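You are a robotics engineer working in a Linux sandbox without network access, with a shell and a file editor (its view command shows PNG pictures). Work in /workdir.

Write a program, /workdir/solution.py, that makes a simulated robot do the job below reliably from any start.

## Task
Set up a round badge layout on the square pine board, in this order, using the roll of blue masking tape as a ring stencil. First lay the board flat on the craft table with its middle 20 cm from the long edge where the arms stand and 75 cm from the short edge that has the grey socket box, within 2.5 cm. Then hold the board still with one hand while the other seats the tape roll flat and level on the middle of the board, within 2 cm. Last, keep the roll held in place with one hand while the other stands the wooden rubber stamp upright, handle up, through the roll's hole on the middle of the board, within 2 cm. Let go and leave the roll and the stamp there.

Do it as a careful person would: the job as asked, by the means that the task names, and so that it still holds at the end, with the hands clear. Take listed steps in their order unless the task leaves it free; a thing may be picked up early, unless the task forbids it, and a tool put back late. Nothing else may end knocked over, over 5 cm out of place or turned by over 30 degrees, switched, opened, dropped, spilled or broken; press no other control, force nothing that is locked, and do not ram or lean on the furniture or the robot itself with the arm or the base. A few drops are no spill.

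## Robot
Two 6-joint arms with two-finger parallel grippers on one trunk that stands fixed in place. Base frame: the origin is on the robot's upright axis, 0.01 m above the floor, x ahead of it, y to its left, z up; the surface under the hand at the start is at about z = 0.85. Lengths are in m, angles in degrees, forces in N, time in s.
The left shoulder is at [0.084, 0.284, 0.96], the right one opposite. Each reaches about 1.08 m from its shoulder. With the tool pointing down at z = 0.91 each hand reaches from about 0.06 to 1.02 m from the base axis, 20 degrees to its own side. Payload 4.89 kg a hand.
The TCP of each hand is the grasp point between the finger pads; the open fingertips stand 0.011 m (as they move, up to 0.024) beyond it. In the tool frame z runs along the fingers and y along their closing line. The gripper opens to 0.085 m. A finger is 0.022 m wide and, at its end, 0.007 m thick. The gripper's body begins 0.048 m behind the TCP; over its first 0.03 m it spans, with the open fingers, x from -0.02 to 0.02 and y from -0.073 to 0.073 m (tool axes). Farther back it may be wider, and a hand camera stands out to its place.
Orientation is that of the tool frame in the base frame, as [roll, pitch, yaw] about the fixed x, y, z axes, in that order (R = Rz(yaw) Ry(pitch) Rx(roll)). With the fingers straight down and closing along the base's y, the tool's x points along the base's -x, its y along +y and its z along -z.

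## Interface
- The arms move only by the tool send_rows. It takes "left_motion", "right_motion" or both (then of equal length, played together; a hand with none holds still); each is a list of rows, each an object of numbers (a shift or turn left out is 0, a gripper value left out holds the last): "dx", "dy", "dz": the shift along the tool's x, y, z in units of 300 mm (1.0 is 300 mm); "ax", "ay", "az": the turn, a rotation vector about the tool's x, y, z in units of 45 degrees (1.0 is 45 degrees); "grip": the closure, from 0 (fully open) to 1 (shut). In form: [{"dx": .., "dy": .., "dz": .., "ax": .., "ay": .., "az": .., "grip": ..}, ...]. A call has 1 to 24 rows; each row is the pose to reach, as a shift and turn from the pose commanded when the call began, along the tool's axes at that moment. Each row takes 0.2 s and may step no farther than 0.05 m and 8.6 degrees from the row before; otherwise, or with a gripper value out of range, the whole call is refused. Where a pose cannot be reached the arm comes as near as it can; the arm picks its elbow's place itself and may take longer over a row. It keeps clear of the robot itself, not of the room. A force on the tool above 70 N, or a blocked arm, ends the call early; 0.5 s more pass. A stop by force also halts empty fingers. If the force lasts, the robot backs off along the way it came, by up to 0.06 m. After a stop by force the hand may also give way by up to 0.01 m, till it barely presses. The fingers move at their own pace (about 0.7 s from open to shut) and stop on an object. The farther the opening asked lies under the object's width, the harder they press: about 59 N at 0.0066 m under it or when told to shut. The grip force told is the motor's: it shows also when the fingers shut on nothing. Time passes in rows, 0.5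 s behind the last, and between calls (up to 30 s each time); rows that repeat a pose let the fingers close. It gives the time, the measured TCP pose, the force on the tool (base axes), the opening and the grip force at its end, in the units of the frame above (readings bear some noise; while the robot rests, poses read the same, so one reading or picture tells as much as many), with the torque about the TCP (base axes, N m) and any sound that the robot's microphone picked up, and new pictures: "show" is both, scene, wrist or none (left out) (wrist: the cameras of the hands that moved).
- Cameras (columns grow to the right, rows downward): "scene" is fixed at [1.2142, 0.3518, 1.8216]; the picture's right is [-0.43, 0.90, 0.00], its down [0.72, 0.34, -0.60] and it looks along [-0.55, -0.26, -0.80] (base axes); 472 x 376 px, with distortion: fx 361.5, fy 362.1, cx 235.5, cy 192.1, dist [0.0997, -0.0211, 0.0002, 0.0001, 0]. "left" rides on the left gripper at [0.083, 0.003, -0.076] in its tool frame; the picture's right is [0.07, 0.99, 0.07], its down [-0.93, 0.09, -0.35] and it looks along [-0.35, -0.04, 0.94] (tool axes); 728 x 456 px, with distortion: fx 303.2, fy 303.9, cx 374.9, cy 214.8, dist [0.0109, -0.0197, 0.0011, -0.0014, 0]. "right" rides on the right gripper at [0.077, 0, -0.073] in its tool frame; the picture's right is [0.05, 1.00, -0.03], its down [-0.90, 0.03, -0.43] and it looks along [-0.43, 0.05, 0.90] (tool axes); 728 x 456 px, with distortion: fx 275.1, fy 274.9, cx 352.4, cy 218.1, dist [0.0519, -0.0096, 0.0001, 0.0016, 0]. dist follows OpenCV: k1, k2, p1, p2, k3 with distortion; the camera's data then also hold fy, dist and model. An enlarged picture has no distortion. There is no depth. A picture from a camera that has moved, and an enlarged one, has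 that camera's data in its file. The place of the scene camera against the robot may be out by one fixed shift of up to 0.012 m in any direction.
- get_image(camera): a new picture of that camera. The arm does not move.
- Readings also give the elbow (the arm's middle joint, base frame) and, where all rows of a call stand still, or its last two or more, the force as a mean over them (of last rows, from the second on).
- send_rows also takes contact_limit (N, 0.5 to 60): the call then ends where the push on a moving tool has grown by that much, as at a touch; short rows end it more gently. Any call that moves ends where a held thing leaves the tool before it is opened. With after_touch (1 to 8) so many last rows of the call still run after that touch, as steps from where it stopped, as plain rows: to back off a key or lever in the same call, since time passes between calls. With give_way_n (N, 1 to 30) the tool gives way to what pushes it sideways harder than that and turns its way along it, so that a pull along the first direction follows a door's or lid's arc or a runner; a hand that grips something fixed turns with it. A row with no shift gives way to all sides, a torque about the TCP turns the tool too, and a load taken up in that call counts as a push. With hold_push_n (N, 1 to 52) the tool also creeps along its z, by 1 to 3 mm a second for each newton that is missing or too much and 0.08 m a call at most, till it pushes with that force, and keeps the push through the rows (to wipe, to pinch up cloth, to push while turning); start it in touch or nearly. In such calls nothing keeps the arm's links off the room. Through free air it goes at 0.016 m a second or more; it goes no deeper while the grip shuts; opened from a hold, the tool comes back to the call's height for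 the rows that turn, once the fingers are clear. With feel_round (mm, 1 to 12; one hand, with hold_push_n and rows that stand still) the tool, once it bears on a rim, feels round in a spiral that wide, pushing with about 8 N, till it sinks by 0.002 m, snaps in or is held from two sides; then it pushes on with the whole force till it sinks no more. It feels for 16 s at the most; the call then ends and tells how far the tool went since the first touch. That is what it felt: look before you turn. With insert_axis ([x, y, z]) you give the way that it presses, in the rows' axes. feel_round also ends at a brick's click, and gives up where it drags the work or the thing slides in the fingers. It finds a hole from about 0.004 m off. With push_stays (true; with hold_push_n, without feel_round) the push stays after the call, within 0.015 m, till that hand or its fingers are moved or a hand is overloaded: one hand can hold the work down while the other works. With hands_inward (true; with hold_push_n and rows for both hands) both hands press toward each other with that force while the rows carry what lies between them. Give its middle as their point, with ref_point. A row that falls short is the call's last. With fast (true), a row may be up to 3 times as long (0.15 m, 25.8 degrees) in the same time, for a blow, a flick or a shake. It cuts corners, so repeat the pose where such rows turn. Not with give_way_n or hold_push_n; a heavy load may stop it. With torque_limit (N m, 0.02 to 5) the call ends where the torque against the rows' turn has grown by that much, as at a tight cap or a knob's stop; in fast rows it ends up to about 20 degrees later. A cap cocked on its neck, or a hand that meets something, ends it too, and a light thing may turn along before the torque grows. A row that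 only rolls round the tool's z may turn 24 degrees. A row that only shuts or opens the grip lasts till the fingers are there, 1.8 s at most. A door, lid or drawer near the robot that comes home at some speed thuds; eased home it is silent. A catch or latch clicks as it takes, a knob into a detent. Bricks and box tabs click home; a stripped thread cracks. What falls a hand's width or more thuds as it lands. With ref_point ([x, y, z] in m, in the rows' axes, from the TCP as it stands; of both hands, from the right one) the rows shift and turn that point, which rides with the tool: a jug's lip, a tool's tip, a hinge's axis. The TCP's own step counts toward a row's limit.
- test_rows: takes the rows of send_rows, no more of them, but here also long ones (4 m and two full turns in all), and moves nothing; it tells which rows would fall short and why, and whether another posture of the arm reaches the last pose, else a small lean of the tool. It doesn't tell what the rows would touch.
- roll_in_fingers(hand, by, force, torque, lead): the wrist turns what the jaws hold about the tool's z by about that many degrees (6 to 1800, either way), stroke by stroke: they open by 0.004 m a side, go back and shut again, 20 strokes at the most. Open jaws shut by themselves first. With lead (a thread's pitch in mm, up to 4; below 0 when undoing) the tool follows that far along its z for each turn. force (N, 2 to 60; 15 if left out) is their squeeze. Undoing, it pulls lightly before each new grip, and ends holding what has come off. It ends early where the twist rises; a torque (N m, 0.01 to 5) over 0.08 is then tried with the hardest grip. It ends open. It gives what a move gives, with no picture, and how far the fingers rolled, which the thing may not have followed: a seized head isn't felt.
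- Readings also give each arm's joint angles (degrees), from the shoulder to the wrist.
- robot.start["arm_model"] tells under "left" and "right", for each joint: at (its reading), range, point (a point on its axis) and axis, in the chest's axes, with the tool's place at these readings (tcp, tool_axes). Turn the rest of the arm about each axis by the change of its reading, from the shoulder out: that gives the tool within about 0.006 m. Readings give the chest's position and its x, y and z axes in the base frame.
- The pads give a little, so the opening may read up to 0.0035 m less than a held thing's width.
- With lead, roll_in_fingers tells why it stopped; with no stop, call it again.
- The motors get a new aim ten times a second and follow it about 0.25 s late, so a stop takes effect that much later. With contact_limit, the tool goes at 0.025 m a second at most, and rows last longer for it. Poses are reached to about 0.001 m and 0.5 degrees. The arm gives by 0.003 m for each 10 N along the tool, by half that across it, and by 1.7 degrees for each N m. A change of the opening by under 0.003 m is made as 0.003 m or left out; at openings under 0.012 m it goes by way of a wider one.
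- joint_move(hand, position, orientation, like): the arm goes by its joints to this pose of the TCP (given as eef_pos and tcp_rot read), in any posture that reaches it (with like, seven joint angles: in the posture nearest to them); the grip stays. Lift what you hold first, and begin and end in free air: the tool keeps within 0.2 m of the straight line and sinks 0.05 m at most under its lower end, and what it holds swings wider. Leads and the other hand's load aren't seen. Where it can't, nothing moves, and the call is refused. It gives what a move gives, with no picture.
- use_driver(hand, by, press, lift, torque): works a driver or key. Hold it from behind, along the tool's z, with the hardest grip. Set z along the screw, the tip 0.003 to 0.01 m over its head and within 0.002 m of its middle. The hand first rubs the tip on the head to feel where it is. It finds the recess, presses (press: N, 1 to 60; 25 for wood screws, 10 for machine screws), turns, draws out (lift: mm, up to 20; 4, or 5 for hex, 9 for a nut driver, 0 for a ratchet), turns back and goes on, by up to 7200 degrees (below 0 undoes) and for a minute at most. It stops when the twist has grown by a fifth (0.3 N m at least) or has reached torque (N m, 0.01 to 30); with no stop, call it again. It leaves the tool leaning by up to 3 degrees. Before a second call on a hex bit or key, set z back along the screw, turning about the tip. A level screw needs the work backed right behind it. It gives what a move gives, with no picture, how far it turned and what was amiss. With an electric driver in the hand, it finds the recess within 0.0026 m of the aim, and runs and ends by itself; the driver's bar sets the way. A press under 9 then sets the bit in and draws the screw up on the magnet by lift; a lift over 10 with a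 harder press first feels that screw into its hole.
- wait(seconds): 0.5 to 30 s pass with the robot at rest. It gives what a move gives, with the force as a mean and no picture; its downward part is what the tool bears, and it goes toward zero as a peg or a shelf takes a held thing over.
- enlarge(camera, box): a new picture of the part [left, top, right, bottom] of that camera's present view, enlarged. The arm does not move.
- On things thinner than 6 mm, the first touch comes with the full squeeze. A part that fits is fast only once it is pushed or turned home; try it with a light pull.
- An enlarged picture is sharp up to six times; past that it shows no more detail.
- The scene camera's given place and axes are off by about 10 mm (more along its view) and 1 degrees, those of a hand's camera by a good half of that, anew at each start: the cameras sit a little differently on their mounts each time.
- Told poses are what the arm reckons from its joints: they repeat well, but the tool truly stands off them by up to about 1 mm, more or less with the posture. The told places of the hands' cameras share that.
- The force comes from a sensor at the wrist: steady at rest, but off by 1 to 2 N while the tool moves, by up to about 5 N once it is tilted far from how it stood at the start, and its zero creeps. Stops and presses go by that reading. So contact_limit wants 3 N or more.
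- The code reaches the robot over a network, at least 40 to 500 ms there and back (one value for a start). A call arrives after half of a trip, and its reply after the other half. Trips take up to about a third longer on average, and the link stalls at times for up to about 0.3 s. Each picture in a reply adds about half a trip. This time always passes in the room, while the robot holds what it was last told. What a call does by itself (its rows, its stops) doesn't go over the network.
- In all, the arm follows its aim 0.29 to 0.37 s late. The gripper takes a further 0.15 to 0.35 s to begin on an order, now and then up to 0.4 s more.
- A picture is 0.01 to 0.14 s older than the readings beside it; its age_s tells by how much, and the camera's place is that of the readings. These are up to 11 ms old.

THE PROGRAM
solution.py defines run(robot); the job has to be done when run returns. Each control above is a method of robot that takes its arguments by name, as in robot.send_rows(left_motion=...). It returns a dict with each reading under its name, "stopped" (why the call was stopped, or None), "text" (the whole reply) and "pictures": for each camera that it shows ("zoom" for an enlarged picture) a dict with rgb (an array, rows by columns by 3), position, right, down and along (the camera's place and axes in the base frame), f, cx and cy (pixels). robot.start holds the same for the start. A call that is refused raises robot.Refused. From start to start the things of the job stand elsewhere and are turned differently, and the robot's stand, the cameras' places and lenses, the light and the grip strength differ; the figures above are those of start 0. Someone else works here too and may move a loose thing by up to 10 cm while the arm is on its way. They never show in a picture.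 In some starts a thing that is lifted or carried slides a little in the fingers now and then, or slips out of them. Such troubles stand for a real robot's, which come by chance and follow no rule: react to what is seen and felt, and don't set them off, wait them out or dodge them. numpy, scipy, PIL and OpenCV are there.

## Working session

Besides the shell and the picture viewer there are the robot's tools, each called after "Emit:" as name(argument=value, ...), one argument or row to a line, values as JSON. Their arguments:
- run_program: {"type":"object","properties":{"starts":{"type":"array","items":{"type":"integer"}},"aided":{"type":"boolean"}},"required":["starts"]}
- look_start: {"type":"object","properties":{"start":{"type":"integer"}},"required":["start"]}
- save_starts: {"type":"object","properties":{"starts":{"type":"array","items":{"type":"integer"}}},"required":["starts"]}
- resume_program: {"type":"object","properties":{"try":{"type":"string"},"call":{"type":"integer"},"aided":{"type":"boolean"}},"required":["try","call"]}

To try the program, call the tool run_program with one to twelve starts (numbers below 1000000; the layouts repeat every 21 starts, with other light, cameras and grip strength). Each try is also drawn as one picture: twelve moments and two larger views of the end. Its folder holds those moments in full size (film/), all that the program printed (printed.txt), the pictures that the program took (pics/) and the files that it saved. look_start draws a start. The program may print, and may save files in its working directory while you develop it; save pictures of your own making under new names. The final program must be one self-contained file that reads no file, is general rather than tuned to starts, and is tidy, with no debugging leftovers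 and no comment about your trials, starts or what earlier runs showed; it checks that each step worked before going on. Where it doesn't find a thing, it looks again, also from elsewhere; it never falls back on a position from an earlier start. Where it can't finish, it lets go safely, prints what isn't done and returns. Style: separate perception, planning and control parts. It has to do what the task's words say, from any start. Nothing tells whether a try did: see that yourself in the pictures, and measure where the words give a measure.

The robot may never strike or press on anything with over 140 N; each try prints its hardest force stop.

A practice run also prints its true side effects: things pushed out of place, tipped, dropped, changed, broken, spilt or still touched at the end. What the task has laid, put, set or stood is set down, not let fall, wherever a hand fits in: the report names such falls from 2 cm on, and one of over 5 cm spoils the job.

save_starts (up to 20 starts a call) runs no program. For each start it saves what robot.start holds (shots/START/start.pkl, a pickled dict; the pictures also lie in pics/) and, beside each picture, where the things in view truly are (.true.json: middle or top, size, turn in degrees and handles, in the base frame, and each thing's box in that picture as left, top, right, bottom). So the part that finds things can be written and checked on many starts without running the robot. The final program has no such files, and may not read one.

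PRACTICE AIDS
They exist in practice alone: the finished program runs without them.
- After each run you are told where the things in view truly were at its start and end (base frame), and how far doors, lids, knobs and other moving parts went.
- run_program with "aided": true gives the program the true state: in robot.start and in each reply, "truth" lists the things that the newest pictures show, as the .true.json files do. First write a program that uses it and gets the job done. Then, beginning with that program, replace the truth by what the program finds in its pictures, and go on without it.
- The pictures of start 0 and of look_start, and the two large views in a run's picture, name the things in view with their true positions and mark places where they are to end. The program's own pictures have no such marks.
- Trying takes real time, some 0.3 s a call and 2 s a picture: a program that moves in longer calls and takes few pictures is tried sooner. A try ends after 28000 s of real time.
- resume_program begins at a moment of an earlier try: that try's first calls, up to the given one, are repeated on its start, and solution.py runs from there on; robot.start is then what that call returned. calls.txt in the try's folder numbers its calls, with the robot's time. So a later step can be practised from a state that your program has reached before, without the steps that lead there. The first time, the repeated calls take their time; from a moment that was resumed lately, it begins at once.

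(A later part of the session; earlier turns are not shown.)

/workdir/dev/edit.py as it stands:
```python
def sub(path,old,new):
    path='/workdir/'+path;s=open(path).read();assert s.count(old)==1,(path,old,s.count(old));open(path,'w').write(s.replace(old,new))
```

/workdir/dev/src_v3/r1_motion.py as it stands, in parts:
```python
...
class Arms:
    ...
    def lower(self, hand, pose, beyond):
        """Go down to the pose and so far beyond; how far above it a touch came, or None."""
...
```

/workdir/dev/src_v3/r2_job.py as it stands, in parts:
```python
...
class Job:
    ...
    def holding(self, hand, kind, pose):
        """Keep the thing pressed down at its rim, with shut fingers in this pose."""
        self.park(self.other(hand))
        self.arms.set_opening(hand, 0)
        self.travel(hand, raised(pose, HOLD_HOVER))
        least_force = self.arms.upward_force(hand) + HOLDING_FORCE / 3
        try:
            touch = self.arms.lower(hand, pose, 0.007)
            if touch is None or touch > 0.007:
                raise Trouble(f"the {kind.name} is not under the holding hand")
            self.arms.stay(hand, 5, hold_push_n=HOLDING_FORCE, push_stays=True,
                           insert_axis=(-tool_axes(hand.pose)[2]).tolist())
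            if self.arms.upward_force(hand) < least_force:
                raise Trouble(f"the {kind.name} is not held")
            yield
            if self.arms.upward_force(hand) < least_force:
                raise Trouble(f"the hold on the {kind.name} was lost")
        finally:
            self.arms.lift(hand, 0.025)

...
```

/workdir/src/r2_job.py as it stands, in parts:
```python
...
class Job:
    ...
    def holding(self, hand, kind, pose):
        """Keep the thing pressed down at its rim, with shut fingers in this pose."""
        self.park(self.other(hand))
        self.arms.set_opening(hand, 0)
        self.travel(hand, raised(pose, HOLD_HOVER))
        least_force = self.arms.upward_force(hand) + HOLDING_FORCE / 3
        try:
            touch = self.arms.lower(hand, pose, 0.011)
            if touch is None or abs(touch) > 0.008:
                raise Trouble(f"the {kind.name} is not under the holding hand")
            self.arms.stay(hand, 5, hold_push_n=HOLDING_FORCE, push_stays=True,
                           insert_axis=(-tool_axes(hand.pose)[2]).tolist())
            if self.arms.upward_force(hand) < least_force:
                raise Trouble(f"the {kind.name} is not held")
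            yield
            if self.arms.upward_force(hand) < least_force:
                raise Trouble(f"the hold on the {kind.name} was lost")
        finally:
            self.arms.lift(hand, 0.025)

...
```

```bash
cd /workdir && python3 - <<'E'
import sys; sys.path.insert(0,'dev')
from edit import sub
sub('src/r2_job.py','''            touch = self.arms.lower(hand, pose, 0.007)
            if touch is None or touch > 0.007:''','''            touch = self.arms.lower(hand, pose, 0.011)
            if touch is None or abs(touch) > 0.008:''')
E
dev/build.sh dev; cat src/a_head.py src/c1_view.py
```

```text
1897 solution.py
"""Round badge layout: board on its mark, tape roll on the board, stamp in the roll.

The file has four parts: geometry, perception, planning and control.
Lengths are in m and angles in degrees. A hand's pose is [x, y, z, yaw, pitch, roll]
in the base frame. With all three angles zero the fingers point down and the camera is on
the robot's side; a positive pitch leans the hand so that the camera comes on top.
"""
from contextlib import contextmanager, suppress
from dataclasses import dataclass, field, replace
from itertools import combinations, product

import cv2
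import numpy as np
from scipy import ndimage
from scipy.optimize import least_squares
from scipy.sparse import csr_matrix
from scipy.sparse.csgraph import dijkstra
from scipy.spatial import cKDTree
from scipy.spatial.distance import cdist
from scipy.spatial.transform import Rotation

HANDS = ("left", "right")
OTHER = {"left": "right", "right": "left"}

# The task's measures.
FROM_LONG_EDGE, FROM_SHORT_EDGE = 0.20, 0.75
BOARD_TOLERANCE, CENTRE_TOLERANCE, MOST_TILT = 0.025, 0.02, 4

# Nominal sizes of the things; their scale is measured in the pictures.
BOARD_HALF, BOARD_HEIGHT = 0.095, 0.012
ROLL_OUTER, ROLL_CORE, ROLL_HOLE, ROLL_HEIGHT = 0.056, 0.041, 0.038, 0.025
BLOCK_HALF, BLOCK_HEIGHT = (0.0305, 0.014), 0.019
KNOB_RADIUS, KNOB_HEIGHT = 0.0155, 0.0625

FULL_OPENING, FINGER_HALF_WIDTH, FINGER_THICKNESS = 0.085, 0.011, 0.007

# The part of the room that is mapped, and the map's cells.
WORKSPACE = np.array([[0.40, -0.95], [1.20, 0.95]])
MAP_CELL, MAP_LAYER = 0.005, 0.01
MAP_HEIGHTS = np.arange(0.005, 0.26, MAP_LAYER)


class Trouble(Exception):
    """A step cannot go on as planned."""


# ======================================================================================
# Geometry
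# ======================================================================================

def heading(angle):
    """Unit vectors in the plane."""
    angle = np.radians(angle)
    return np.stack([np.cos(angle), np.sin(angle)], -1)


def bearing(vector):
    vector = np.asarray(vector)
    return np.degrees(np.arctan2(vector[..., 1], vector[..., 0]))


def turned(vector, angle):
    """Plane vectors turned about the upright axis."""
    vector = np.asarray(vector, float)
    return vector[..., :1] * heading(angle) + vector[..., 1:] * heading(np.add(angle, 90))


def wrapped(angle, period=360):
    return (angle + period / 2) % period - period / 2


def length(vector):
    return np.linalg.norm(vector, axis=-1)


def unit(vector):
    return vector / np.maximum(length(vector), 1e-12)[..., None]


def at_height(xy, z):
    xy = np.asarray(xy, float)
    return np.concatenate([xy, np.broadcast_to(z, xy.shape[:-1])[..., None]], -1)


def make_pose(xy, z, yaw=0.0, pitch=0.0, roll=0.0):
    return np.array([xy[0], xy[1], z, yaw, pitch, roll], float)


def raised(pose, by):
    return pose + [0, 0, by, 0, 0, 0]


def rotation(angles):
    return Rotation.from_euler("ZYX", angles, degrees=True).as_matrix()


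FINGERS_DOWN = np.diag([-1.0, 1.0, -1.0])


def tool_axes(pose):
    """The tool's axes, as columns, for one pose or a list of poses."""
    return rotation(np.asarray(pose)[..., 3:]) @ FINGERS_DOWN


def tool_angles(axes):
    return Rotation.from_matrix(axes @ FINGERS_DOWN).as_euler("ZYX", degrees=True)


def pose_from_reading(reading, hand):
    axes = Rotation.from_euler("xyz", reading[f"{hand}_tcp_rot"], degrees=True).as_matrix()
    return np.r_[reading[f"{hand}_eef_pos"], tool_angles(axes)]


def fingertip_reach(opening):
    """How far the fingertips stand beyond the TCP; they swing on an arc as they close."""
    return np.sqrt(0.057 ** 2 - (opening / 2 - 0.006) ** 2) - 0.0329


def fingertips_at(points, angles, opening):
    """Poses with these angles whose fingertips are centred on the points and reach down to them."""
    poses = np.c_[points, angles]
    axes = tool_axes(poses)
    poses[:, :3] -= fingertip_reach(opening) * axes[:, :, 2]
    poses[:, 2] += np.abs(axes[:, 2, :2]) @ [FINGER_HALF_WIDTH, opening / 2 + FINGER_THICKNESS]
    return poses


def finger_balls(opening):
    """Balls [x, y, z, radius] in the tool frame that cover the fingers and the palm."""
    tip, y = fingertip_reach(opening), opening / 2
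    one = [[x, y + 0.005, tip - back, 0.0075]
           for x in (-0.005, 0.005) for back in (0.007, 0.018, 0.03)]
    one += [[0, y + 0.016, tip - 0.048, 0.018], [0, y / 2 + 0.032, -0.06, 0.02],
            [0, y / 2 + 0.008, -0.055, 0.02], [0, 0.05, -0.088, 0.02]]
    return np.vstack([one, np.multiply(one, [1, -1, 1, 1]), [0, 0, -0.07, 0.024]])


# Balls in the tool frame round the gripper's barrel, its cable box and the camera.
BARREL_BALLS = np.array(
    [[0, 0, -z, 0.043] for z in (0.115, 0.15, 0.185, 0.22, 0.26)]
    + [[-0.04, 0, -0.095, 0.025], [-0.04, 0, -0.12, 0.025],
       [0.085, 0, -0.088, 0.029], [0.055, 0, -0.11, 0.016]])
BARREL_RIM = np.array([[*(0.028 * heading(angle)), -0.078, 0.01] for angle in range(-75, 76, 30)])


def between(poses, step, turn=6.0):
    """Poses along straight lines through the given ones, without the first."""
    path = []
    for start, end in zip(poses[:-1], poses[1:]):
        change = end - start
        count = int(np.ceil(max(length(change[:3]) / step, np.abs(change[3:]).sum() / turn, 1)))
        path.append(start + np.arange(1, count + 1)[:, None] / count * change)
    return np.vstack(path)


# ======================================================================================
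# Perception
# ======================================================================================

class View:
    """One picture of a hand camera and the means to project into it."""

    def __init__(self, picture, hand, pose, opening):
        self.hand, self.pose, self.opening = hand, pose, opening
        self.rgb = np.ascontiguousarray(picture["rgb"], np.uint8)
        self.told_place = np.array(picture["position"], float)
        axes = np.array([picture["right"], picture["down"], picture["along"]], float).T
        self.told_axes = Rotation.from_matrix(axes).as_matrix()
        self.place, self.axes = self.told_place, self.told_axes
        self.focal = np.array([picture["f"], picture.get("fy", picture["f"])], float)
        self.centre = np.array([picture["cx"], picture["cy"]], float)
        self.dist = np.array(picture.get("dist", np.zeros(5)), float)
        self.free_depth = np.full(self.rgb.shape[:2], np.inf, np.float32)
        balls = np.vstack([finger_balls(opening), BARREL_RIM])
        self.hide(pose[:3] + balls[:, :3] @ tool_axes(pose).T, balls[:, 3] + 0.007)
        # Brightness, yellowness and redness, as logarithms: light shifts them evenly.
        red, green, blue = cv2.split(np.log(cv2.GaussianBlur(self.rgb + np.float32(6), (0, 0), 0.7)))
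        self.tones = cv2.merge([(red + 2 * green + blue) / 4, (red + green) / 2 - blue, red - green])
        self.paper = None

    def balance(self, paper):
        """Make the tones zero on the paper that covers the table."""
        self.paper = paper
        self.tones -= paper

    def correct(self, mount):
        """Apply a correction of the mount: a shift and a turn in the camera's own axes."""
        self.place = self.told_place + self.told_axes @ mount[:3]
        self.axes = self.told_axes @ Rotation.from_rotvec(mount[3:]).as_matrix()

    def hide(self, centres, radii):
        """Leave out what lies behind these balls."""
        for centre, radius in zip(centres, radii):
            sight = unit(centre - self.place)
            if sight @ self.axes[:, 2] > 0.35:
                side = unit(np.cross(sight, self.axes[:, 0]))
                rim = centre + radius * heading(np.arange(0, 360, 20)) @ [side, np.cross(sight, side)]
                cover = cv2.fillPoly(np.full_like(self.free_depth, np.inf),
                                     [self.project(rim)[0].astype(np.int32)],
                                     (centre - self.place) @ self.axes[:, 2] - radius)
                self.free_depth = np.minimum(self.free_depth, cover)

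    def project(self, points):
        """Pixels of the points, and whether each is in sight."""
        local = ((points - self.place) @ self.axes).astype(np.float32)
        depth = np.maximum(local[..., 2], 1e-3)
        x, y = local[..., 0] / depth, local[..., 1] / depth
        k1, k2, p1, p2, k3 = self.dist.tolist()
        r2 = np.minimum(x * x + y * y, 2.6)
        radial = 1 + r2 * (k1 + r2 * (k2 + r2 * k3)) + 2 * (p1 * y + p2 * x)
        pixels = np.stack([x * radial + p2 * r2, y * radial + p1 * r2], -1)
        pixels = pixels * self.focal.astype(np.float32) + self.centre.astype(np.float32)
        rows, columns = self.free_depth.shape
        column = np.clip(pixels[..., 0], 0, columns - 1).astype(int)
        row = np.clip(pixels[..., 1], 0, rows - 1).astype(int)
        inside = (r2 < 2.5) & (column > 0) & (column < columns - 2) & (row > 0) & (row < rows - 2)
        return pixels, inside & (depth < self.free_depth[row, column])

    def sample(self, points, image=None):
        """The tones, or another image of this view, at the points; and which are in sight."""
        image = self.tones if image is None else image
        pixels, seen = self.project(points)
        grid = np.resize(pixels, (seen.size // 1024 + 1, 1024, 2))
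        values = cv2.remap(image, grid, None, cv2.INTER_LINEAR, borderMode=cv2.BORDER_REPLICATE)
        values = values.reshape(-1, *image.shape[2:])[:seen.size]
        return values.reshape(seen.shape + image.shape[2:]), seen

    def sight_lines(self, pixels):
        """Unit vectors through the pixels, in the camera's axes."""
        flat = ((np.asarray(pixels, float) - self.centre) / self.focal).reshape(-1, 1, 2)
        flat = cv2.undistortPointsIter(flat, np.eye(3), self.dist, None, None,
                                       (cv2.TERM_CRITERIA_COUNT, 20, 0))
        return unit(at_height(flat[:, 0], 1))


def matched_sight_lines(views):
    """Features that two pictures share: the pictures' numbers and the two sight lines."""
    sift, features = cv2.SIFT_create(1500, contrastThreshold=0.012), []
    for view in views:
        grey = cv2.createCLAHE(2.0, (6, 4)).apply(cv2.cvtColor(view.rgb, cv2.COLOR_RGB2GRAY))
        points, marks = sift.detectAndCompute(grey, np.uint8(np.isinf(view.free_depth)))
        features.append((view.sight_lines([point.pt for point in points]),
                         np.sqrt(marks / marks.sum(1, keepdims=True))))
    numbers, lines = [], []
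    for i, j in combinations(range(len(views)), 2):
        for best, second in cv2.BFMatcher().knnMatch(features[i][1], features[j][1], k=2):
            if best.distance < 0.75 * second.distance:
                numbers.append((i, j))
                lines.append((features[i][0][best.queryIdx], features[j][0][best.trainIdx]))
    return np.array(numbers), np.array(lines)


def calibrate_mount(views):
    """The mount correction that makes matched sight lines meet, and where they meet."""
    numbers, lines = matched_sight_lines(views)
    usual = np.r_[[0.005] * 3, [0.01] * 3]

    def rays(mount):
        for view in views:
            view.correct(mount)
        axes = np.array([view.axes for view in views])[numbers]
        return (np.array([view.place for view in views])[numbers],
                np.einsum("mkij,mkj->mki", axes, lines))

    def misses(mount):
        origin, ray = rays(mount)
        normal = np.cross((origin[:, 1] - origin[:, 0])[:, None], ray)
        return views[0].focal[0] * (normal[:, 0] * ray[:, 1]).sum(1) / length(length(normal))

    mount = np.zeros(6)
    for gate, scale in ((15, 3.0), (4, 0.8), (1.5, 0.4)):
        keep = np.abs(misses(mount)) < gate
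        mount = least_squares(lambda m: np.r_[misses(m)[keep], 0.3 * scale * m / usual], mount,
                              loss="cauchy", f_scale=scale, x_scale=usual).x
    origin, ray = rays(mount)
    normal = np.cross(ray[:, 0], ray[:, 1])
    far = (np.cross(origin[:, 1] - origin[:, 0], ray[:, 1]) * normal).sum(1) / length(normal) ** 2
    good = (np.abs(misses(mount)) < 1) & (length(normal) > 0.2) & (far > 0)
    return mount, (origin[:, 0] + far[:, None] * ray[:, 0])[good]


class Camera:
    """A hand's camera, calibrated from a series of its own views."""

    def __init__(self, views):
        self.paper = None
        self.mount, self.features = calibrate_mount(views)
        axes = tool_axes(views[0].pose)
        self.eye = (views[0].place - views[0].pose[:3]) @ axes
        # The middle of that part of the picture which the fingers leave free.
        self.sight = views[0].axes @ unit(np.array([0, -0.12, 1])) @ axes

    def adjust(self, view):
        view.correct(self.mount)
        view.balance(self.paper)
```

Emit:
run_program(
  starts=[87,33,1001,59,82,97,1004,32],
  aided=true,
)

```text
start 87: the program ran to its end; ended at 293 s after 121 calls; force stops 0; side effects: none; picture: runs/028_start87/film.png
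truly, at the start (base frame, m): square pine plaque middle [0.667, 0.289, 0.871], turned 7.0 degrees; table front strip top [0.675, 0.055, 0.865], turned -92.0 degrees; masking tape middle [0.75, -0.138, 0.877], turned 19.0 degrees; rubber stamp middle [0.735, -0.31, 0.904], turned -75.0 degrees; stain bottle nozzle cap middle [0.609, -0.43, 1.041], turned 68.0 degrees; brown stain squeeze bottle middle [0.612, -0.432, 0.945], turned 68.0 degrees; lid middle [0.72, 0.585, 0.978], turned 123.0 degrees; dark blue felt squeegee middle [0.936, -0.25, 0.867], turned -74.0 degrees
truly, at the end (base frame, m): square pine plaque middle [0.75, 0.065, 0.871], turned -10.0 degrees; table front strip top [0.675, 0.055, 0.865], turned -92.0 degrees; masking tape middle [0.75, 0.064, 0.889], turned 17.0 degrees; rubber stamp middle [0.75, 0.065, 0.916], turned 120.0 degrees; stain bottle nozzle cap middle [0.609, -0.43, 1.041], turned 68.0 degrees; brown stain squeeze bottle middle [0.612, -0.432, 0.945], turned 68.0 degrees; lid middle [0.72, 0.585, 0.978], turned 123.0 degrees; tea tin middle [0.72, 0.585, 0.925], turned 123.0 degrees
truly, parts that move: heat tool switch slides from 0 (shut) to 9 (open) mm: 0 at the start, 0 to 0 on the way, 0 at the end
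Done: the board is on its mark, with the tape roll and the stamp on its middle.

start 33: the program ran to its end; ended at 281 s after 112 calls; force stops 0; side effects: none; picture: runs/028_start33/film.png
truly, at the start (base frame, m): 
truly, at the end (base frame, m): square pine plaque middle [0.794, 0.062, 0.874], turned -155.0 degrees; table front strip top [0.706, 0.042, 0.868], turned -92.0 degrees; masking tape middle [0.793, 0.061, 0.893], turned 7.0 degrees; rubber stamp middle [0.794, 0.062, 0.919], turned -45.0 degrees; lid middle [0.671, -0.602, 0.981], turned 164.0 degrees; tea tin middle [0.671, -0.602, 0.927], turned 164.0 degrees; wood stain tin middle [0.76, 0.683, 0.927], turned -16.0 degrees
truly, parts that move: heat tool switch slides from 0 (shut) to 9 (open) mm: 0 at the start, 0 to 0 on the way, 0 at the end
Done: the board is on its mark, with the tape roll and the stamp on its middle.

start 1001: the program ran to its end; ended at 271 s after 114 calls; force stops 0; side effects: none; picture: runs/028_start1001/film.png
truly, at the start (base frame, m): square pine plaque middle [0.717, 0.204, 0.866], turned -141.0 degrees; table front strip top [0.747, 0.08, 0.86], turned -83.0 degrees; masking tape middle [0.736, -0.226, 0.872], turned 14.0 degrees; rubber stamp middle [0.863, -0.441, 0.899], turned -79.0 degrees; stain bottle nozzle cap middle [0.705, 0.483, 1.036], turned 61.0 degrees; brown stain squeeze bottle middle [0.708, 0.482, 0.94], turned 61.0 degrees; wide flat glue brush middle [0.933, 0.244, 0.866], turned 59.0 degrees; glue bottle nozzle cap middle [0.907, -0.208, 1.062], turned 6.0 degrees; big white glue bottle middle [0.907, -0.208, 0.954], turned 6.0 degrees
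truly, at the end (base frame, m): square pine plaque middle [0.81, 0.099, 0.866], turned -141.0 degrees; table front strip top [0.747, 0.08, 0.86], turned -83.0 degrees; masking tape middle [0.81, 0.099, 0.884], turned 14.0 degrees; rubber stamp middle [0.812, 0.1, 0.911], turned -70.0 degrees; stain bottle nozzle cap middle [0.705, 0.483, 1.036], turned 61.0 degrees; brown stain squeeze bottle middle [0.708, 0.482, 0.94], turned 61.0 degrees
truly, parts that move: heat tool switch slides from 0 (shut) to 9 (open) mm: 0 at the start, 0 to 0 on the way, 0 at the end
Done: the board is on its mark, with the tape roll and the stamp on its middle.

start 59: the program ran to its end; ended at 302 s after 123 calls; force stops 0; side effects: none; picture: runs/028_start59/film.png
truly, at the start (base frame, m): square pine plaque middle [0.81, 0.286, 0.872], turned -121.0 degrees; table front strip top [0.737, -0.054, 0.866], turned -93.0 degrees; masking tape middle [0.676, -0.467, 0.878], turned -86.0 degrees; rubber stamp middle [0.804, -0.52, 0.905], turned -78.0 degrees; ink bottle cap middle [0.815, -0.367, 0.99], turned -80.0 degrees; black ink bottle middle [0.815, -0.367, 0.93], turned -80.0 degrees
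truly, at the end (base frame, m): square pine plaque middle [0.805, -0.041, 0.872], turned -90.0 degrees; table front strip top [0.737, -0.054, 0.866], turned -93.0 degrees; masking tape middle [0.803, -0.041, 0.89], turned -85.0 degrees; rubber stamp middle [0.802, -0.041, 0.917], turned -40.0 degrees; ink bottle cap middle [0.815, -0.367, 0.99], turned -80.0 degrees; black ink bottle middle [0.815, -0.367, 0.93], turned -80.0 degrees
truly, parts that move: heat tool switch slides from 0 (shut) to 9 (open) mm: 0 at the start, 0 to 0 on the way, 0 at the end
Done: the board is on its mark, with the tape roll and the stamp on its middle.

start 82: the program ran to its end; ended at 342 s after 128 calls; force stops 0; side effects: none; picture: runs/028_start82/film.png
truly, at the start (base frame, m): square pine plaque middle [0.76, 0.29, 0.861], turned -40.0 degrees; table front strip top [0.754, 0.016, 0.855], turned -94.0 degrees; masking tape middle [0.709, -0.372, 0.867], turned -72.0 degrees; rubber stamp middle [0.714, -0.515, 0.894], turned -82.0 degrees; ink bottle cap middle [0.771, -0.173, 0.979], turned 120.0 degrees; black ink bottle middle [0.771, -0.173, 0.919], turned 120.0 degrees
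truly, at the end (base frame, m): square pine plaque middle [0.826, 0.029, 0.861], turned 0.0 degrees; table front strip top [0.754, 0.016, 0.855], turned -94.0 degrees; masking tape middle [0.827, 0.028, 0.879], turned -77.0 degrees; rubber stamp middle [0.828, 0.029, 0.906], turned -40.0 degrees; ink bottle cap middle [0.771, -0.173, 0.979], turned 120.0 degrees
truly, parts that move: heat tool switch slides from 0 (shut) to 9 (open) mm: 0 at the start, 0 to 0 on the way, 0 at the end
Done: the board is on its mark, with the tape roll and the stamp on its middle.

start 97: the program ran to its end; ended at 348 s after 122 calls; force stops 0; side effects: none; picture: runs/028_start97/film.png
truly, at the start (base frame, m): square pine plaque middle [0.66, 0.316, 0.867], turned -18.0 degrees; table front strip top [0.675, 0.035, 0.861], turned -92.0 degrees; masking tape middle [0.668, -0.182, 0.874], turned -88.0 degrees; rubber stamp middle [0.632, -0.331, 0.9], turned -104.0 degrees; wood stain tin middle [0.606, -0.558, 0.92], turned 152.0 degrees; dark blue felt squeegee middle [0.88, -0.261, 0.864], turned 16.0 degrees; glue stick middle [0.724, 0.496, 0.91], turned -164.0 degrees; ink bottle cap middle [0.886, 0.386, 0.985], turned 107.0 degrees
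truly, at the end (base frame, m): square pine plaque middle [0.752, 0.049, 0.867], turned -6.0 degrees; table front strip top [0.675, 0.035, 0.861], turned -92.0 degrees; masking tape middle [0.751, 0.047, 0.886], turned -89.0 degrees; rubber stamp middle [0.751, 0.048, 0.912], turned -40.0 degrees; wood stain tin middle [0.606, -0.558, 0.92], turned 152.0 degrees; glue stick middle [0.724, 0.496, 0.91], turned -164.0 degrees; ink bottle cap middle [0.886, 0.386, 0.985], turned 107.0 degrees
truly, parts that move: heat tool switch slides from 0 (shut) to 9 (open) mm: 0 at the start, 0 to 0 on the way, 0 at the end
Done: the board is on its mark, with the tape roll and the stamp on its middle.

start 1004: the program ran to its end; ended at 300 s after 124 calls; force stops 0; side effects: none; picture: runs/028_start1004/film.png
truly, at the start (base frame, m): square pine plaque middle [0.81, 0.286, 0.872], turned -121.0 degrees; table front strip top [0.737, -0.054, 0.866], turned -93.0 degrees; masking tape middle [0.676, -0.467, 0.878], turned -86.0 degrees; rubber stamp middle [0.804, -0.52, 0.905], turned -78.0 degrees; ink bottle cap middle [0.815, -0.367, 0.99], turned -80.0 degrees; black ink bottle middle [0.815, -0.367, 0.93], turned -80.0 degrees
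truly, at the end (base frame, m): square pine plaque middle [0.805, -0.039, 0.872], turned -90.0 degrees; table front strip top [0.737, -0.054, 0.866], turned -93.0 degrees; masking tape middle [0.802, -0.041, 0.89], turned -83.0 degrees; rubber stamp middle [0.803, -0.041, 0.917], turned -40.0 degrees; ink bottle cap middle [0.815, -0.367, 0.99], turned -80.0 degrees; black ink bottle middle [0.815, -0.367, 0.93], turned -80.0 degrees
truly, parts that move: heat tool switch slides from 0 (shut) to 9 (open) mm: 0 at the start, 0 to 0 on the way, 0 at the end
Done: the board is on its mark, with the tape roll and the stamp on its middle.

start 32: the program ran to its end; ended at 277 s after 114 calls; force stops 0; side effects: none; picture: runs/028_start32/film.png
truly, at the start (base frame, m): square pine plaque middle [0.737, 0.461, 0.867], turned 74.0 degrees; table front strip top [0.693, 0.051, 0.861], turned -87.0 degrees; masking tape middle [0.647, -0.177, 0.873], turned -35.0 degrees; rubber stamp middle [0.659, -0.488, 0.9], turned -80.0 degrees; glue stick middle [0.675, -0.341, 0.909], turned 170.0 degrees; ink bottle cap middle [0.831, -0.187, 0.985], turned -76.0 degrees; lid middle [0.665, 0.789, 0.968], turned 115.0 degrees; black ink bottle middle [0.831, -0.187, 0.925], turned -76.0 degrees; tea tin middle [0.665, 0.789, 0.917], turned 115.0 degrees
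truly, at the end (base frame, m): square pine plaque middle [0.776, 0.076, 0.867], turned 111.0 degrees; table front strip top [0.693, 0.051, 0.861], turned -87.0 degrees; masking tape middle [0.775, 0.076, 0.885], turned -36.0 degrees; rubber stamp middle [0.775, 0.076, 0.912], turned -43.0 degrees; glue stick middle [0.675, -0.341, 0.909], turned 170.0 degrees; lid middle [0.665, 0.789, 0.968], turned 115.0 degrees; ink bottle cap middle [0.831, -0.187, 0.985], turned -76.0 degrees
truly, parts that move: heat tool switch slides from 0 (shut) to 9 (open) mm: 0 at the start, 0 to 0 on the way, 0 at the end
Done: the board is on its mark, with the tape roll and the stamp on its middle.
```

```bash
cd /workdir && dev/build.sh && python3 dev/lint.py; grep -nE "truth|open\(|pickle|imwrite|\.save|debug|TODO|XXX|start [0-9]|trial" solution.py; grep -n "print(" solution.py; awk 'length>110' solution.py | wc -l; cat src/c2_table.py src/c3_things.py
```

```text
1832 solution.py
unused local eye outline
unused run
1814:                print(f"Setback: {trouble}.")
1828:        print("Done: the board is on its mark, with the tape roll and the stamp on its middle.")
1831:        print(f"Not done: {missing or 'the last check'}, because {trouble}.")
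0
def plane_grid(low, high, cell):
    return np.stack(np.meshgrid(np.arange(low[0], high[0], cell),
                                np.arange(low[1], high[1], cell), indexing="ij"), -1)


def balance_on(views, points):
    """Balance the views of one camera, given points that mostly lie on the table's paper."""
    samples = [tones[seen] for tones, seen in (view.sample(points) for view in views)]
    for view, own in zip(views, samples):
        view.balance(np.median(own if len(own) > 30 else np.vstack(samples), 0))


def mosaic(views, grid, z):
    """The median tones on a level plane, zero where no view shows it."""
    layers = np.full((len(views), *grid.shape[:2], 3), np.inf, np.float32)
    for layer, view in zip(layers, views):
        tones, seen = view.sample(at_height(grid, z))
        seen &= length(grid - view.place[:2]) < 1.5 * (view.place[2] - z)
        layer[seen] = tones[seen]
    layers.sort(0)
    count = np.isfinite(layers[..., :1]).sum(0, keepdims=True)
    middle = sum(np.take_along_axis(layers, index // 2, 0) for index in (count - 1, count)) / 2
    return np.where(count > 0, middle, 0)[0].astype(np.float32), count[0, ..., 0] > 0


@dataclass
class Table:
    """The top, from the corner between the near long edge and the short edge on the right."""
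    corner: np.ndarray
    yaw: float
    z: float

    def local(self, xy):
        """Distances from the long edge and from the short edge."""
        return turned(xy - self.corner, -self.yaw)

    def place(self, local):
        return self.corner + turned(local, self.yaw)


def table_from_edges(views, z, cell=0.003):
    """The two edges at which the paper ends and the greyer, darker floor begins, or None."""
    grid = plane_grid(*WORKSPACE, cell)
    tones, seen = mosaic(views, grid, z)
    warmth = np.clip(tones @ np.float32([0.1, 0.7, 0.7]), -0.2, 0)
    slope = np.stack(np.gradient(cv2.GaussianBlur(warmth, (0, 0), 1)), -1)
    edge = (length(slope) > 0.008) & ndimage.binary_erosion(seen, iterations=4)

    def strongest_line(angle, among):
        offset = grid[among] @ heading(angle)
        votes = np.bincount(np.round((offset + 2) / 0.001).astype(int),
                            slope[among] @ heading(angle), 4000)
        votes = ndimage.gaussian_filter1d(votes, 2.5)
        return votes.max(), votes.argmax() * 0.001 - 2

    yaw = max(np.arange(-20, 20, 0.1), key=lambda angle: strongest_line(angle, edge)[0])
    long_votes, long_edge = strongest_line(yaw, edge)
    depth = grid @ heading(yaw) - long_edge
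    short_votes, short_edge = strongest_line(yaw + 90, edge & (depth > 0) & (depth < 0.28))
    if long_votes < 2 or short_votes < 0.5:
        return None
    return Table(turned([long_edge, short_edge], yaw), yaw, z)


def find_table(views, features):
    """The top's height from the features on it, then its edges."""
    levels = np.arange(0.78, 0.94, 0.0005)
    z = levels[np.exp(-0.5 * ((features[:, 2] - levels[:, None]) / 0.002) ** 2).sum(1).argmax()]
    under_hands = np.array([view.pose[:2] for view in views])
    middle = plane_grid(np.percentile(under_hands, [45, 0], 0).diagonal(), under_hands.max(0), 0.01)
    for hand in HANDS:
        balance_on([view for view in views if view.hand == hand], at_height(middle, z))
    table = table_from_edges(views, z)
    if table is None:
        return None
    # A camera in front of the table takes the table's side for more of the top.
    overhead = [view for view in views if table.local(view.place[:2])[0] > 0]
    return (table_from_edges(overhead, z) if overhead else None) or table


def shows_socket_box(views, table):
    """Whether something grey of a socket box's width stands on the table's short edge."""
    band = table.place(plane_grid((0.02, 0.008), (0.6, 0.024), 0.004))
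    grey = (mosaic(views, band, table.z)[0][..., 1] < -0.04).mean(1) > 0.7
    return ndimage.binary_erosion(grey, np.ones(15)).any()


def disc(width):
    return cv2.getStructuringElement(cv2.MORPH_ELLIPSE, (width, width))


def unlike_paper(view):
    """The pixels that show something else than the paper, in light or shade."""
    tones = cv2.GaussianBlur(view.tones, (0, 0), 1.0)
    # The light's colour drifts over the table: compare with the paper nearby.
    likely = (np.abs(tones) < (0.85, 0.13, 0.06)).all(-1) & (tones[..., 1] < 0.06)
    weight = cv2.blur(likely.astype(np.float32), (71, 71))[..., None]
    nearby = cv2.blur(tones * likely[..., None], (71, 71)) / (weight + 0.05)
    _, yellow, red = cv2.split(tones - nearby)
    glare = cv2.dilate(view.rgb.max(2), disc(5)) > 250
    tinted = (yellow < -0.06) | (yellow > 0.18) | (np.abs(red) > np.where(glare, 0.2, 0.065))
    odd = (tinted | (tones[..., 0] < -0.85)).astype(np.uint8)
    odd = cv2.morphologyEx(odd, cv2.MORPH_OPEN, np.ones((3, 3)))
    return cv2.dilate(cv2.morphologyEx(odd, cv2.MORPH_CLOSE, disc(11)), np.ones((3, 3)))


def like_wood(tones, least_yellow):
    return (tones[..., 0] > -0.9) & (tones[..., 1] > least_yellow) & (np.abs(tones[..., 2]) < 0.35)


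class Silhouettes:
    """What one view shows of the table's plane: paper or board, something else, or nothing."""
    low, high = WORKSPACE[0], WORKSPACE[1] + 0.25
    UNSEEN, CLEAR, EXPLAINED, UNEXPLAINED = range(4)

    def __init__(self, view, table, board, least_yellow):
        grid = plane_grid(self.low, self.high, MAP_CELL / 2)
        points = at_height(grid, table.z)
        odd, seen = view.sample(points, unlike_paper(view))
        wood = length(grid - board.xy) < board.radius + 0.02
        wood[wood] = board.distance(points[wood]) < 0.012
        wood[wood] = like_wood(view.sample(points[wood])[0], least_yellow)
        seen &= ((table.local(grid) > 0.004) & (table.local(grid) < (0.75, 1.75))).all(-1)
        self.marks = np.uint8(seen * np.where((odd == 0) | wood, self.CLEAR, self.UNEXPLAINED))
        self.nadir, self.height = (view.place[:2] - self.low) / MAP_CELL, view.place[2] - table.z

    def _casting(self, height):
        spread = self.height / max(self.height - height, 1e-3)
        return 2 * np.c_[spread * np.eye(2), (1 - spread) * self.nadir[::-1]]

    def behind(self, shape, height):
        """The marks that lie behind the map's cells at this height."""
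        return cv2.warpAffine(self.marks, self._casting(height), shape[::-1],
                              flags=cv2.INTER_NEAREST | cv2.WARP_INVERSE_MAP)

    def explain(self, solid, height):
        cast = cv2.warpAffine(cv2.dilate(np.uint8(solid), disc(5)), self._casting(height),
                              self.marks.shape[::-1])
        self.marks[(cast > 0) & (self.marks == self.UNEXPLAINED)] = self.EXPLAINED


def height_map(views, table, board):
    """How high something stands on each cell of the map, built up layer by layer.

    A cell is solid if hardly any view sees the paper through it and if it, or a cell near it,
    accounts for parts of the silhouettes that nothing lower accounts for. With strong evidence
    it needs nothing under it, since the paper shows through clear bottles.
    """
    over_table = (table.local(plane_grid(*WORKSPACE, MAP_CELL)) > 0).all(-1)
    grain = mosaic(views, board.xy + plane_grid((-0.06, -0.06), (0.06, 0.06), MAP_CELL), table.z)[0]
    least_yellow = min(np.median(grain[..., 1]) - 0.12, -0.08)
    silhouettes = [Silhouettes(view, table, board, least_yellow) for view in views]
    layers, heights = [], np.zeros(over_table.shape)
    for height in MAP_HEIGHTS:
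        marks = np.array([each.behind(over_table.shape, height) for each in silhouettes])
        sights, clear = (marks != Silhouettes.UNSEEN).sum(0), (marks == Silhouettes.CLEAR).sum(0)
        below = layers[-1] if layers else np.zeros_like(over_table)
        hull = over_table & (clear <= 0.18 * sights) & ((sights >= 3) | below)
        fresh = np.float32(hull & (marks == Silhouettes.UNEXPLAINED))
        witnesses = np.sum([cv2.boxFilter(each, -1, (17, 17), normalize=False) > 2.5 for each in fresh], 0)
        rooted = hull & ndimage.binary_dilation(below)
        free_standing = ndimage.binary_opening(fresh.sum(0) >= 2, np.ones((2, 2))) & (witnesses >= 3)
        sure = free_standing | (rooted & (witnesses >= np.minimum((sights - 1) / 4, 2)))
        layers.append(ndimage.binary_dilation(sure, iterations=10, mask=rooted))
        heights[layers[-1]] = height + MAP_LAYER / 2
        if len(layers) > 3:
            for each in silhouettes:
                each.explain(layers[-4], height - 3 * MAP_LAYER)
    return heights


def circle(radius, z, count=48):
    """Points of a level circle and its tangents, anticlockwise from above."""
    angles = np.arange(count) * 360 / count
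    return at_height(radius * heading(angles), z), at_height(heading(angles + 90), 0)


def segment(start, end, count):
    points = np.linspace(start, end, count + 2)[1:-1]
    return points, np.broadcast_to(unit(np.subtract(end, start)), points.shape)


def joined(curves):
    return tuple(np.concatenate(part) for part in zip(*curves))


@dataclass
class Thing:
    """A thing's pose. Each kind tells how it differs from its ground and how it is outlined."""
    foot: np.ndarray = field(default_factory=lambda: np.zeros(3))
    axes: np.ndarray = field(default_factory=lambda: np.eye(3))
    scale: float = 1.0
    support: float = 0.0

    # A step in the tones counts as an edge where its weighted length is over 1.
    edge_weights = np.float32([16, 25, 30])
    least_in_sight, least_support, scale_error = 0.6, 0.75, 0.1

    @staticmethod
    def edge_step(outward_slope):
        return length(outward_slope)

    @staticmethod
    def coloured(tones):
        return like_wood(tones, -0.3)

    @classmethod
    def postures(cls):
        """Ways in which the thing may come to rest over the origin."""
        return [cls()]

    def placed(self, xy, z, yaw):
        """The thing turned about the origin and shifted from there."""
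        turn = rotation([yaw, 0, 0])
        return replace(self, foot=at_height(xy, z) + turn @ self.foot, axes=turn @ self.axes)

    def swung(self, pivot, rotation_vector):
        turn = Rotation.from_rotvec(rotation_vector).as_matrix()
        return replace(self, foot=pivot + turn @ (self.foot - pivot), axes=turn @ self.axes)

    def spun(self, angle):
        return self.swung(self.foot, [0, 0, np.radians(angle)])

    @property
    def xy(self):
        return self.foot[:2]

    @property
    def yaw(self):
        return bearing(self.axes[:2, 0])

    @property
    def tilt(self):
        return np.degrees(np.arccos(np.clip(self.axes[2, 2], -1, 1)))

    @property
    def level(self):
        return self.tilt < 0.1

    def world(self, local):
        return self.foot + self.scale * np.asarray(local) @ self.axes.T

    def local(self, points):
        return (points - self.foot) @ self.axes / self.scale

    def distance(self, points):
        return self.scale * self.own_distance(self.local(points))

    def contour(self, view):
        """Points of the outline in this view and their outward normals, across the sight."""
        points, tangents = self.outline(self.local(view.place))
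        points = self.world(points)
        return points, unit(np.cross(points - view.place, tangents @ self.axes.T))


class Board(Thing):
    name = "board"
    least_in_sight, least_support = 0.78, 0.8
    yaws, radius = np.arange(0, 90, 2.5), BOARD_HALF * 2 ** 0.5
    corners = radius * heading(np.arange(45, 450, 90))

    @staticmethod
    def slices(xy):
        return [(BOARD_HEIGHT, np.abs(xy).max(-1) < BOARD_HALF)]

    def outline(self, eye):
        corners = at_height(self.corners, BOARD_HEIGHT)
        return joined(segment(start, end, 20) for start, end in zip(corners, corners[1:]))

    @staticmethod
    def own_distance(local):
        return box_distance(local, (BOARD_HALF, BOARD_HALF), BOARD_HEIGHT)


class Roll(Thing):
    name = "tape roll"
    edge_weights = np.float32([0, 6, 0])
    least_in_sight, scale_error = 0.45, 0.02
    yaws, radius = [0], ROLL_OUTER
    grip_centre = np.array([0, 0, ROLL_HEIGHT / 2])
    balls = np.c_[circle(ROLL_OUTER - 0.011, ROLL_HEIGHT / 2, 16)[0], np.full(16, 0.013)]

    @staticmethod
    def edge_step(outward_slope):
        return outward_slope[..., 1]

    @staticmethod
    def coloured(tones):
        return tones[..., 1] < -0.4

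    @staticmethod
    def slices(xy):
        return [(ROLL_HEIGHT, (length(xy) > ROLL_CORE) & (length(xy) < ROLL_OUTER))]

    def outline(self, eye):
        outer, tangents = circle(ROLL_OUTER, ROLL_HEIGHT)
        outer[outer[:, :2] @ eye[:2] > ROLL_OUTER ** 2, 2] = 0
        return joined([(outer, tangents), (circle(ROLL_CORE, ROLL_HEIGHT)[0], -tangents)])

    @staticmethod
    def own_distance(local):
        off_wall = length(local[..., :2]) - (ROLL_OUTER + ROLL_HOLE) / 2
        section = np.stack([off_wall, np.zeros_like(off_wall), local[..., 2]], -1)
        return box_distance(section, ((ROLL_OUTER - ROLL_HOLE) / 2, 1), ROLL_HEIGHT)


class Stamp(Thing):
    name = "stamp"
    radius = np.hypot(*BLOCK_HALF)
    knob = grip_centre = np.array([0, 0, KNOB_HEIGHT])
    balls = np.vstack([np.c_[circle(radius - 0.011, 0.01, 10)[0], np.full(10, 0.011)],
                       [0, 0, 0.035, 0.011], [*knob, KNOB_RADIUS]])
    lying_angles = [0, 0, 89], [0, 0, -89], [0, 108, 0], [0, -108, 0]

    @property
    def yaws(self):
        return np.arange(0, 180 if self.level else 360, 7.5)

    def coloured(self, tones):
        if self.level:
            return like_wood(tones, -0.1)
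        # Once it has fallen over, it also shows its white label and its red rubber.
        return ~Roll.coloured(tones) & ((tones[..., 0] > -0.9) | (tones[..., 2] > 0.35))

    @classmethod
    def postures(cls):
        tilts = (18, 38, 57, 74, 89, 105, 120)
        return [cls()] + [cls.tipped(tilt * way) for tilt, way in product(tilts, np.eye(3)[1:])]

    @classmethod
    def tipped(cls, angles, over_origin=0.6 * KNOB_HEIGHT):
        """The stamp on the ground at these angles, with that point of its axis over the origin."""
        axes = rotation(angles)
        lowest = min(axes[2, 2], 0) * BLOCK_HEIGHT - np.abs(axes[2, :2]) @ BLOCK_HALF
        lowest = min(lowest, axes[2, 2] * KNOB_HEIGHT - KNOB_RADIUS)
        return cls(-at_height(axes[:2, 2] * over_origin, lowest), axes)

    def slices(self, xy):
        block, knob = self.world([[0, 0, 0.7 * BLOCK_HEIGHT], self.knob])
        upright_lines = np.array([at_height(xy, z) for z in block[2] + np.arange(-0.03, 0.03, 0.004)])
        over_block = box_distance(self.local(upright_lines), BLOCK_HALF, BLOCK_HEIGHT).min(0) < 0.001
        return [(block[2], over_block), (knob[2], length(xy - knob[:2]) < KNOB_RADIUS)]

    def outline(self, eye):
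        half = np.array([*BLOCK_HALF, BLOCK_HEIGHT / 2 - 0.002])
        middle = np.array([0, 0, BLOCK_HEIGHT / 2 + 0.001])
        faces = np.vstack([np.eye(3), -np.eye(3)])
        shown = faces @ (eye - middle) > np.tile(half, 2)
        edges = []
        for front, back in product(faces[shown], faces[~shown]):
            along = np.cross(front, back) * half
            if along.any():
                edge = middle + (front + back) * half
                edges.append(segment(edge - along, edge + along, int(length(along) / 0.002)))
        block, block_tangents = joined(edges)
        sight = unit(self.knob - eye)
        side = unit(np.cross(sight, [1, 0.1, 0]))
        frame = np.array([side, np.cross(side, sight), sight])
        knob, knob_tangents = (part @ frame for part in circle(KNOB_RADIUS, 0, 36))
        points = np.vstack([block, knob + self.knob])
        tangents = np.vstack([block_tangents, knob_tangents])
        # Keep the points beside which the eye looks past the stamp.
        beside = points + 0.003 * unit(np.cross(points - eye, tangents))
        ray = beside[:, None] + np.arange(-0.08, 0.08, 0.004)[:, None] * unit(beside - eye)[:, None]
        free = self.own_distance(ray).min(1) > 0
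        return points[free], tangents[free]

    @classmethod
    def own_distance(cls, local):
        girth = np.interp(local[..., 2], [0, 0.001, 0.038, KNOB_HEIGHT, KNOB_HEIGHT + 0.001],
                          [-1, 0.009, 0.007, KNOB_RADIUS, -1])
        return np.minimum.reduce([box_distance(local, BLOCK_HALF, BLOCK_HEIGHT),
                                  length(local[..., :2]) - girth,
                                  length(local - cls.knob) - KNOB_RADIUS])


def box_distance(local, half, height):
    """The signed distance from a box that stands on the origin."""
    beyond = np.abs(local - [0, 0, height / 2]) - [*half, height / 2]
    return length(np.maximum(beyond, 0)) + np.minimum(beyond.max(-1), 0)


def edge_directions(image):
    """Per pixel the direction of its edge as a doubled angle, with the edge's squared step."""
    down, across = (np.atleast_3d(slope) for slope in np.gradient(image, axis=(0, 1)))
    return np.stack([down * down - across * across, 2 * down * across]).sum(-1)


def plane_evidence(kind, views, grid, z):
    """On a level plane: the views' mean edge directions, and how often it has the kind's colour."""
    edges = np.zeros((2,) + grid.shape[:2], np.float32)
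    colour, count = np.zeros((2,) + grid.shape[:2], np.float32)
    for view in views:
        tones, seen = view.sample(at_height(grid, z))
        seen &= length(grid - view.place[:2]) < (1.2 if len(views) > 1 else 3) * (view.place[2] - z)
        seen = cv2.erode(seen.astype(np.uint8), np.ones((3, 3)))
        found = edge_directions(cv2.GaussianBlur(tones, (0, 0), 0.8) * kind.edge_weights)
        edges += seen * found / (np.hypot(*found) + 0.12)
        colour += seen * kind.coloured(tones)
        count += seen
    return edges / np.maximum(count, max(1, len(views) / 6)), (colour + 0.01) / (count + 0.01)


def likely_places(model, views, region, z, cell=0.002):
    """The few places on a ground at which the pictures show most of the model's outline."""
    grid = plane_grid(*region, cell)
    reach = cell * np.ceil(model.radius / cell + 10)
    patch = plane_grid((-reach, -reach), (reach + cell / 2,) * 2, cell)
    slices = [(plane_evidence(model, views, grid, z + height), np.float32(shape))
              for height, shape in model.slices(patch)]
    best, yaws = np.zeros((2,) + grid.shape[:2], np.float32)

    def matched(image, kernel):
        return cv2.filter2D(image, -1, kernel, borderType=cv2.BORDER_CONSTANT)

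    for yaw in model.yaws:
        score = np.ones_like(best)
        for (edges, colour), shape in slices:
            shape = cv2.GaussianBlur(ndimage.rotate(shape, yaw, reshape=False, order=1), (0, 0), 1)
            border = edge_directions(shape)
            outlined = sum(map(matched, edges, border)) / np.hypot(*border).sum()
            score *= np.maximum(outlined, 0) * (matched(colour, shape) / shape.sum()) ** 2
        best, yaws = np.maximum(best, score), np.where(score > best, yaw, yaws)
    peaks = np.argwhere((best == ndimage.maximum_filter(best, 5)) & (best > 0.4 * best.max()))
    peaks = sorted(map(tuple, peaks), key=lambda peak: -best[peak])[:10]
    return [replace(model.placed(grid[peak], z, yaws[peak]), support=best[peak]) for peak in peaks]


def measure_edges(thing, view, reach):
    """For the outline's points in sight: the offset of the best edge nearby and its step."""
    points, normals = thing.contour(view)
    pixel = length(thing.foot - view.place) / view.focal[0]
    blur = max(reach / 6, 0.7 * pixel)
    offsets = np.arange(-reach - 2 * blur, reach + 2.25 * blur, blur / 2)
    along = unit(np.cross(normals, points - view.place))
    strip = (points[:, None, None] + offsets[:, None, None] * normals[:, None, None]
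             + np.arange(-3, 4)[:, None] * blur * along[:, None, None])
    tones, seen = view.sample(strip)
    seen = seen.all((1, 2))
    tones = tones[seen] * thing.edge_weights * 2.5 * np.hypot(1, 1.3 * pixel / blur)
    slope = 2 * ndimage.gaussian_filter1d(tones.mean(2), 2, axis=1, order=1, mode="nearest")
    drift = ndimage.gaussian_filter1d(tones[:, :, -1] - tones[:, :, 0], 2, axis=1) / 6
    step = thing.edge_step(slope) - 1.5 * length(drift)
    peak = (step * np.exp(-0.5 * (offsets / reach) ** 2))[:, 4:-4].argmax(1) + 4
    before, top, after = (step[np.arange(len(peak)), peak + shift] for shift in (-1, 0, 1))
    fine = np.clip((after - before) / np.maximum(4 * top - 2 * before - 2 * after, 1e-9), -1, 1)
    return points[seen], normals[seen], offsets[peak] + fine * blur / 2, top


def share_in_sight(thing, view):
    points, normals = thing.contour(view)
    return view.project(points + 0.004 * normals)[1].mean()


# How far a fit is expected to shift a thing along x, y and z, turn it about them and scale it.
LEVEL = np.array([0.01, 0.01, 0, 0, 0, 0.3, 0.015])
ASKEW = np.array([0.01, 0.01, 0.003, 0.1, 0.1, 0.3, 0])
IN_HAND = np.array([0.0003, 0.0003, 0.001, 0.03, 0.03, 0.03, 0])
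SLID_IN_HAND = np.array([0.001, 0.001, 0.002, 0.1, 0.1, 0.1, 0])

# A thing's support is the share of its outline that lies on edges; so much is no chance.
SURE_SUPPORT = 0.9


def fit_outline(thing, views, freedom=LEVEL, first_reach=0.006, pivot=None):
    """Shift the thing, turn it about the pivot and scale it till its outline lies on the edges."""
    total, noise = np.zeros(7), 0.001
    for reach in np.geomspace(first_reach, 0.0035, round(first_reach / 0.0015)):
        points, normals, offsets, steps = joined(measure_edges(thing, view, reach) for view in views)
        if len(points) < 15:
            return replace(thing, support=0.0)
        centre = thing.foot if pivot is None else pivot
        arms = points - centre
        slopes = np.c_[normals, np.cross(arms, normals), (arms * normals).sum(1)] * freedom
        trust, change = np.clip(steps - 0.3, 0, 1), np.zeros(7)
        for spread in np.geomspace(reach, 0.0008, 6):
            weighted = slopes.T * trust / (1 + ((offsets - slopes @ change) / spread) ** 2) / noise ** 2
            change = np.linalg.solve(weighted @ slopes + np.eye(7), weighted @ offsets - total)
        on_edge = (np.abs(offsets - slopes @ change) < 0.002) & (steps > 0.6)
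        total += change
        shift, turn, (growth,) = np.split(change * freedom, [3, 6])
        thing = thing.swung(centre, turn)
        thing = replace(thing, foot=thing.foot + shift, scale=thing.scale * (1 + growth),
                        support=on_edge.mean())
    return thing if abs(thing.scale - 1) < 0.1 else replace(thing, support=0.0)


def best_supported(fits):
    fits = [fit for fit in fits if fit.support > fit.least_support]
    return max(fits, key=lambda fit: fit.support, default=None)


def clear_views(thing, views):
    """The three nearest views that show enough of the thing."""
    views = [view for view in views if share_in_sight(thing, view) > thing.least_in_sight]
    return sorted(views, key=lambda view: length(view.place[:2] - thing.xy))[:3]


def best_guess(guesses, views, most_scale=np.inf):
    """The guess that the views bear out best when it is fitted to each of them, or None."""
    found = []
    for guess in guesses:
        freedom = LEVEL if guess.level else ASKEW
        fits = [fit_outline(guess, [view], freedom) for view in clear_views(guess, views)]
        if fits and np.median([fit.support for fit in fits]) > guess.least_support - 0.15:
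            found += [fit for fit in fits if fit.scale < most_scale]
    return best_supported(found)


def best_guess_in_space(guesses, views):
    """The guess that fits several views at once best, level or not; or None."""
    fits = []
    for guess in guesses:
        clear = clear_views(guess, views)
        if len(clear) > 1:
            askew = fit_outline(guess, clear, ASKEW, 0.012)
            level = fit_outline(guess, clear) if guess.level else askew
            fits.append(level if level.support > askew.support - 0.05 else askew)
    return best_supported(fits)


def find_in_hand(expected, views, pose):
    """A gripped thing, which may have turned about the pads of the hand in this pose; or None."""
    _, closing, along = tool_axes(pose).T
    pads = pose[:3] + 0.008 * along
    fits = [fit_outline(expected, views, IN_HAND, 0.005, pads)]
    if fits[0].support < SURE_SUPPORT:
        fits += [fit_outline(expected.swung(pads, swing * closing), views, SLID_IN_HAND, reach, pads)
                 for swing, reach in product(np.radians([0, -15, 15, -30, 30]), (0.01, 0.02))]
    return best_supported(fits)
```

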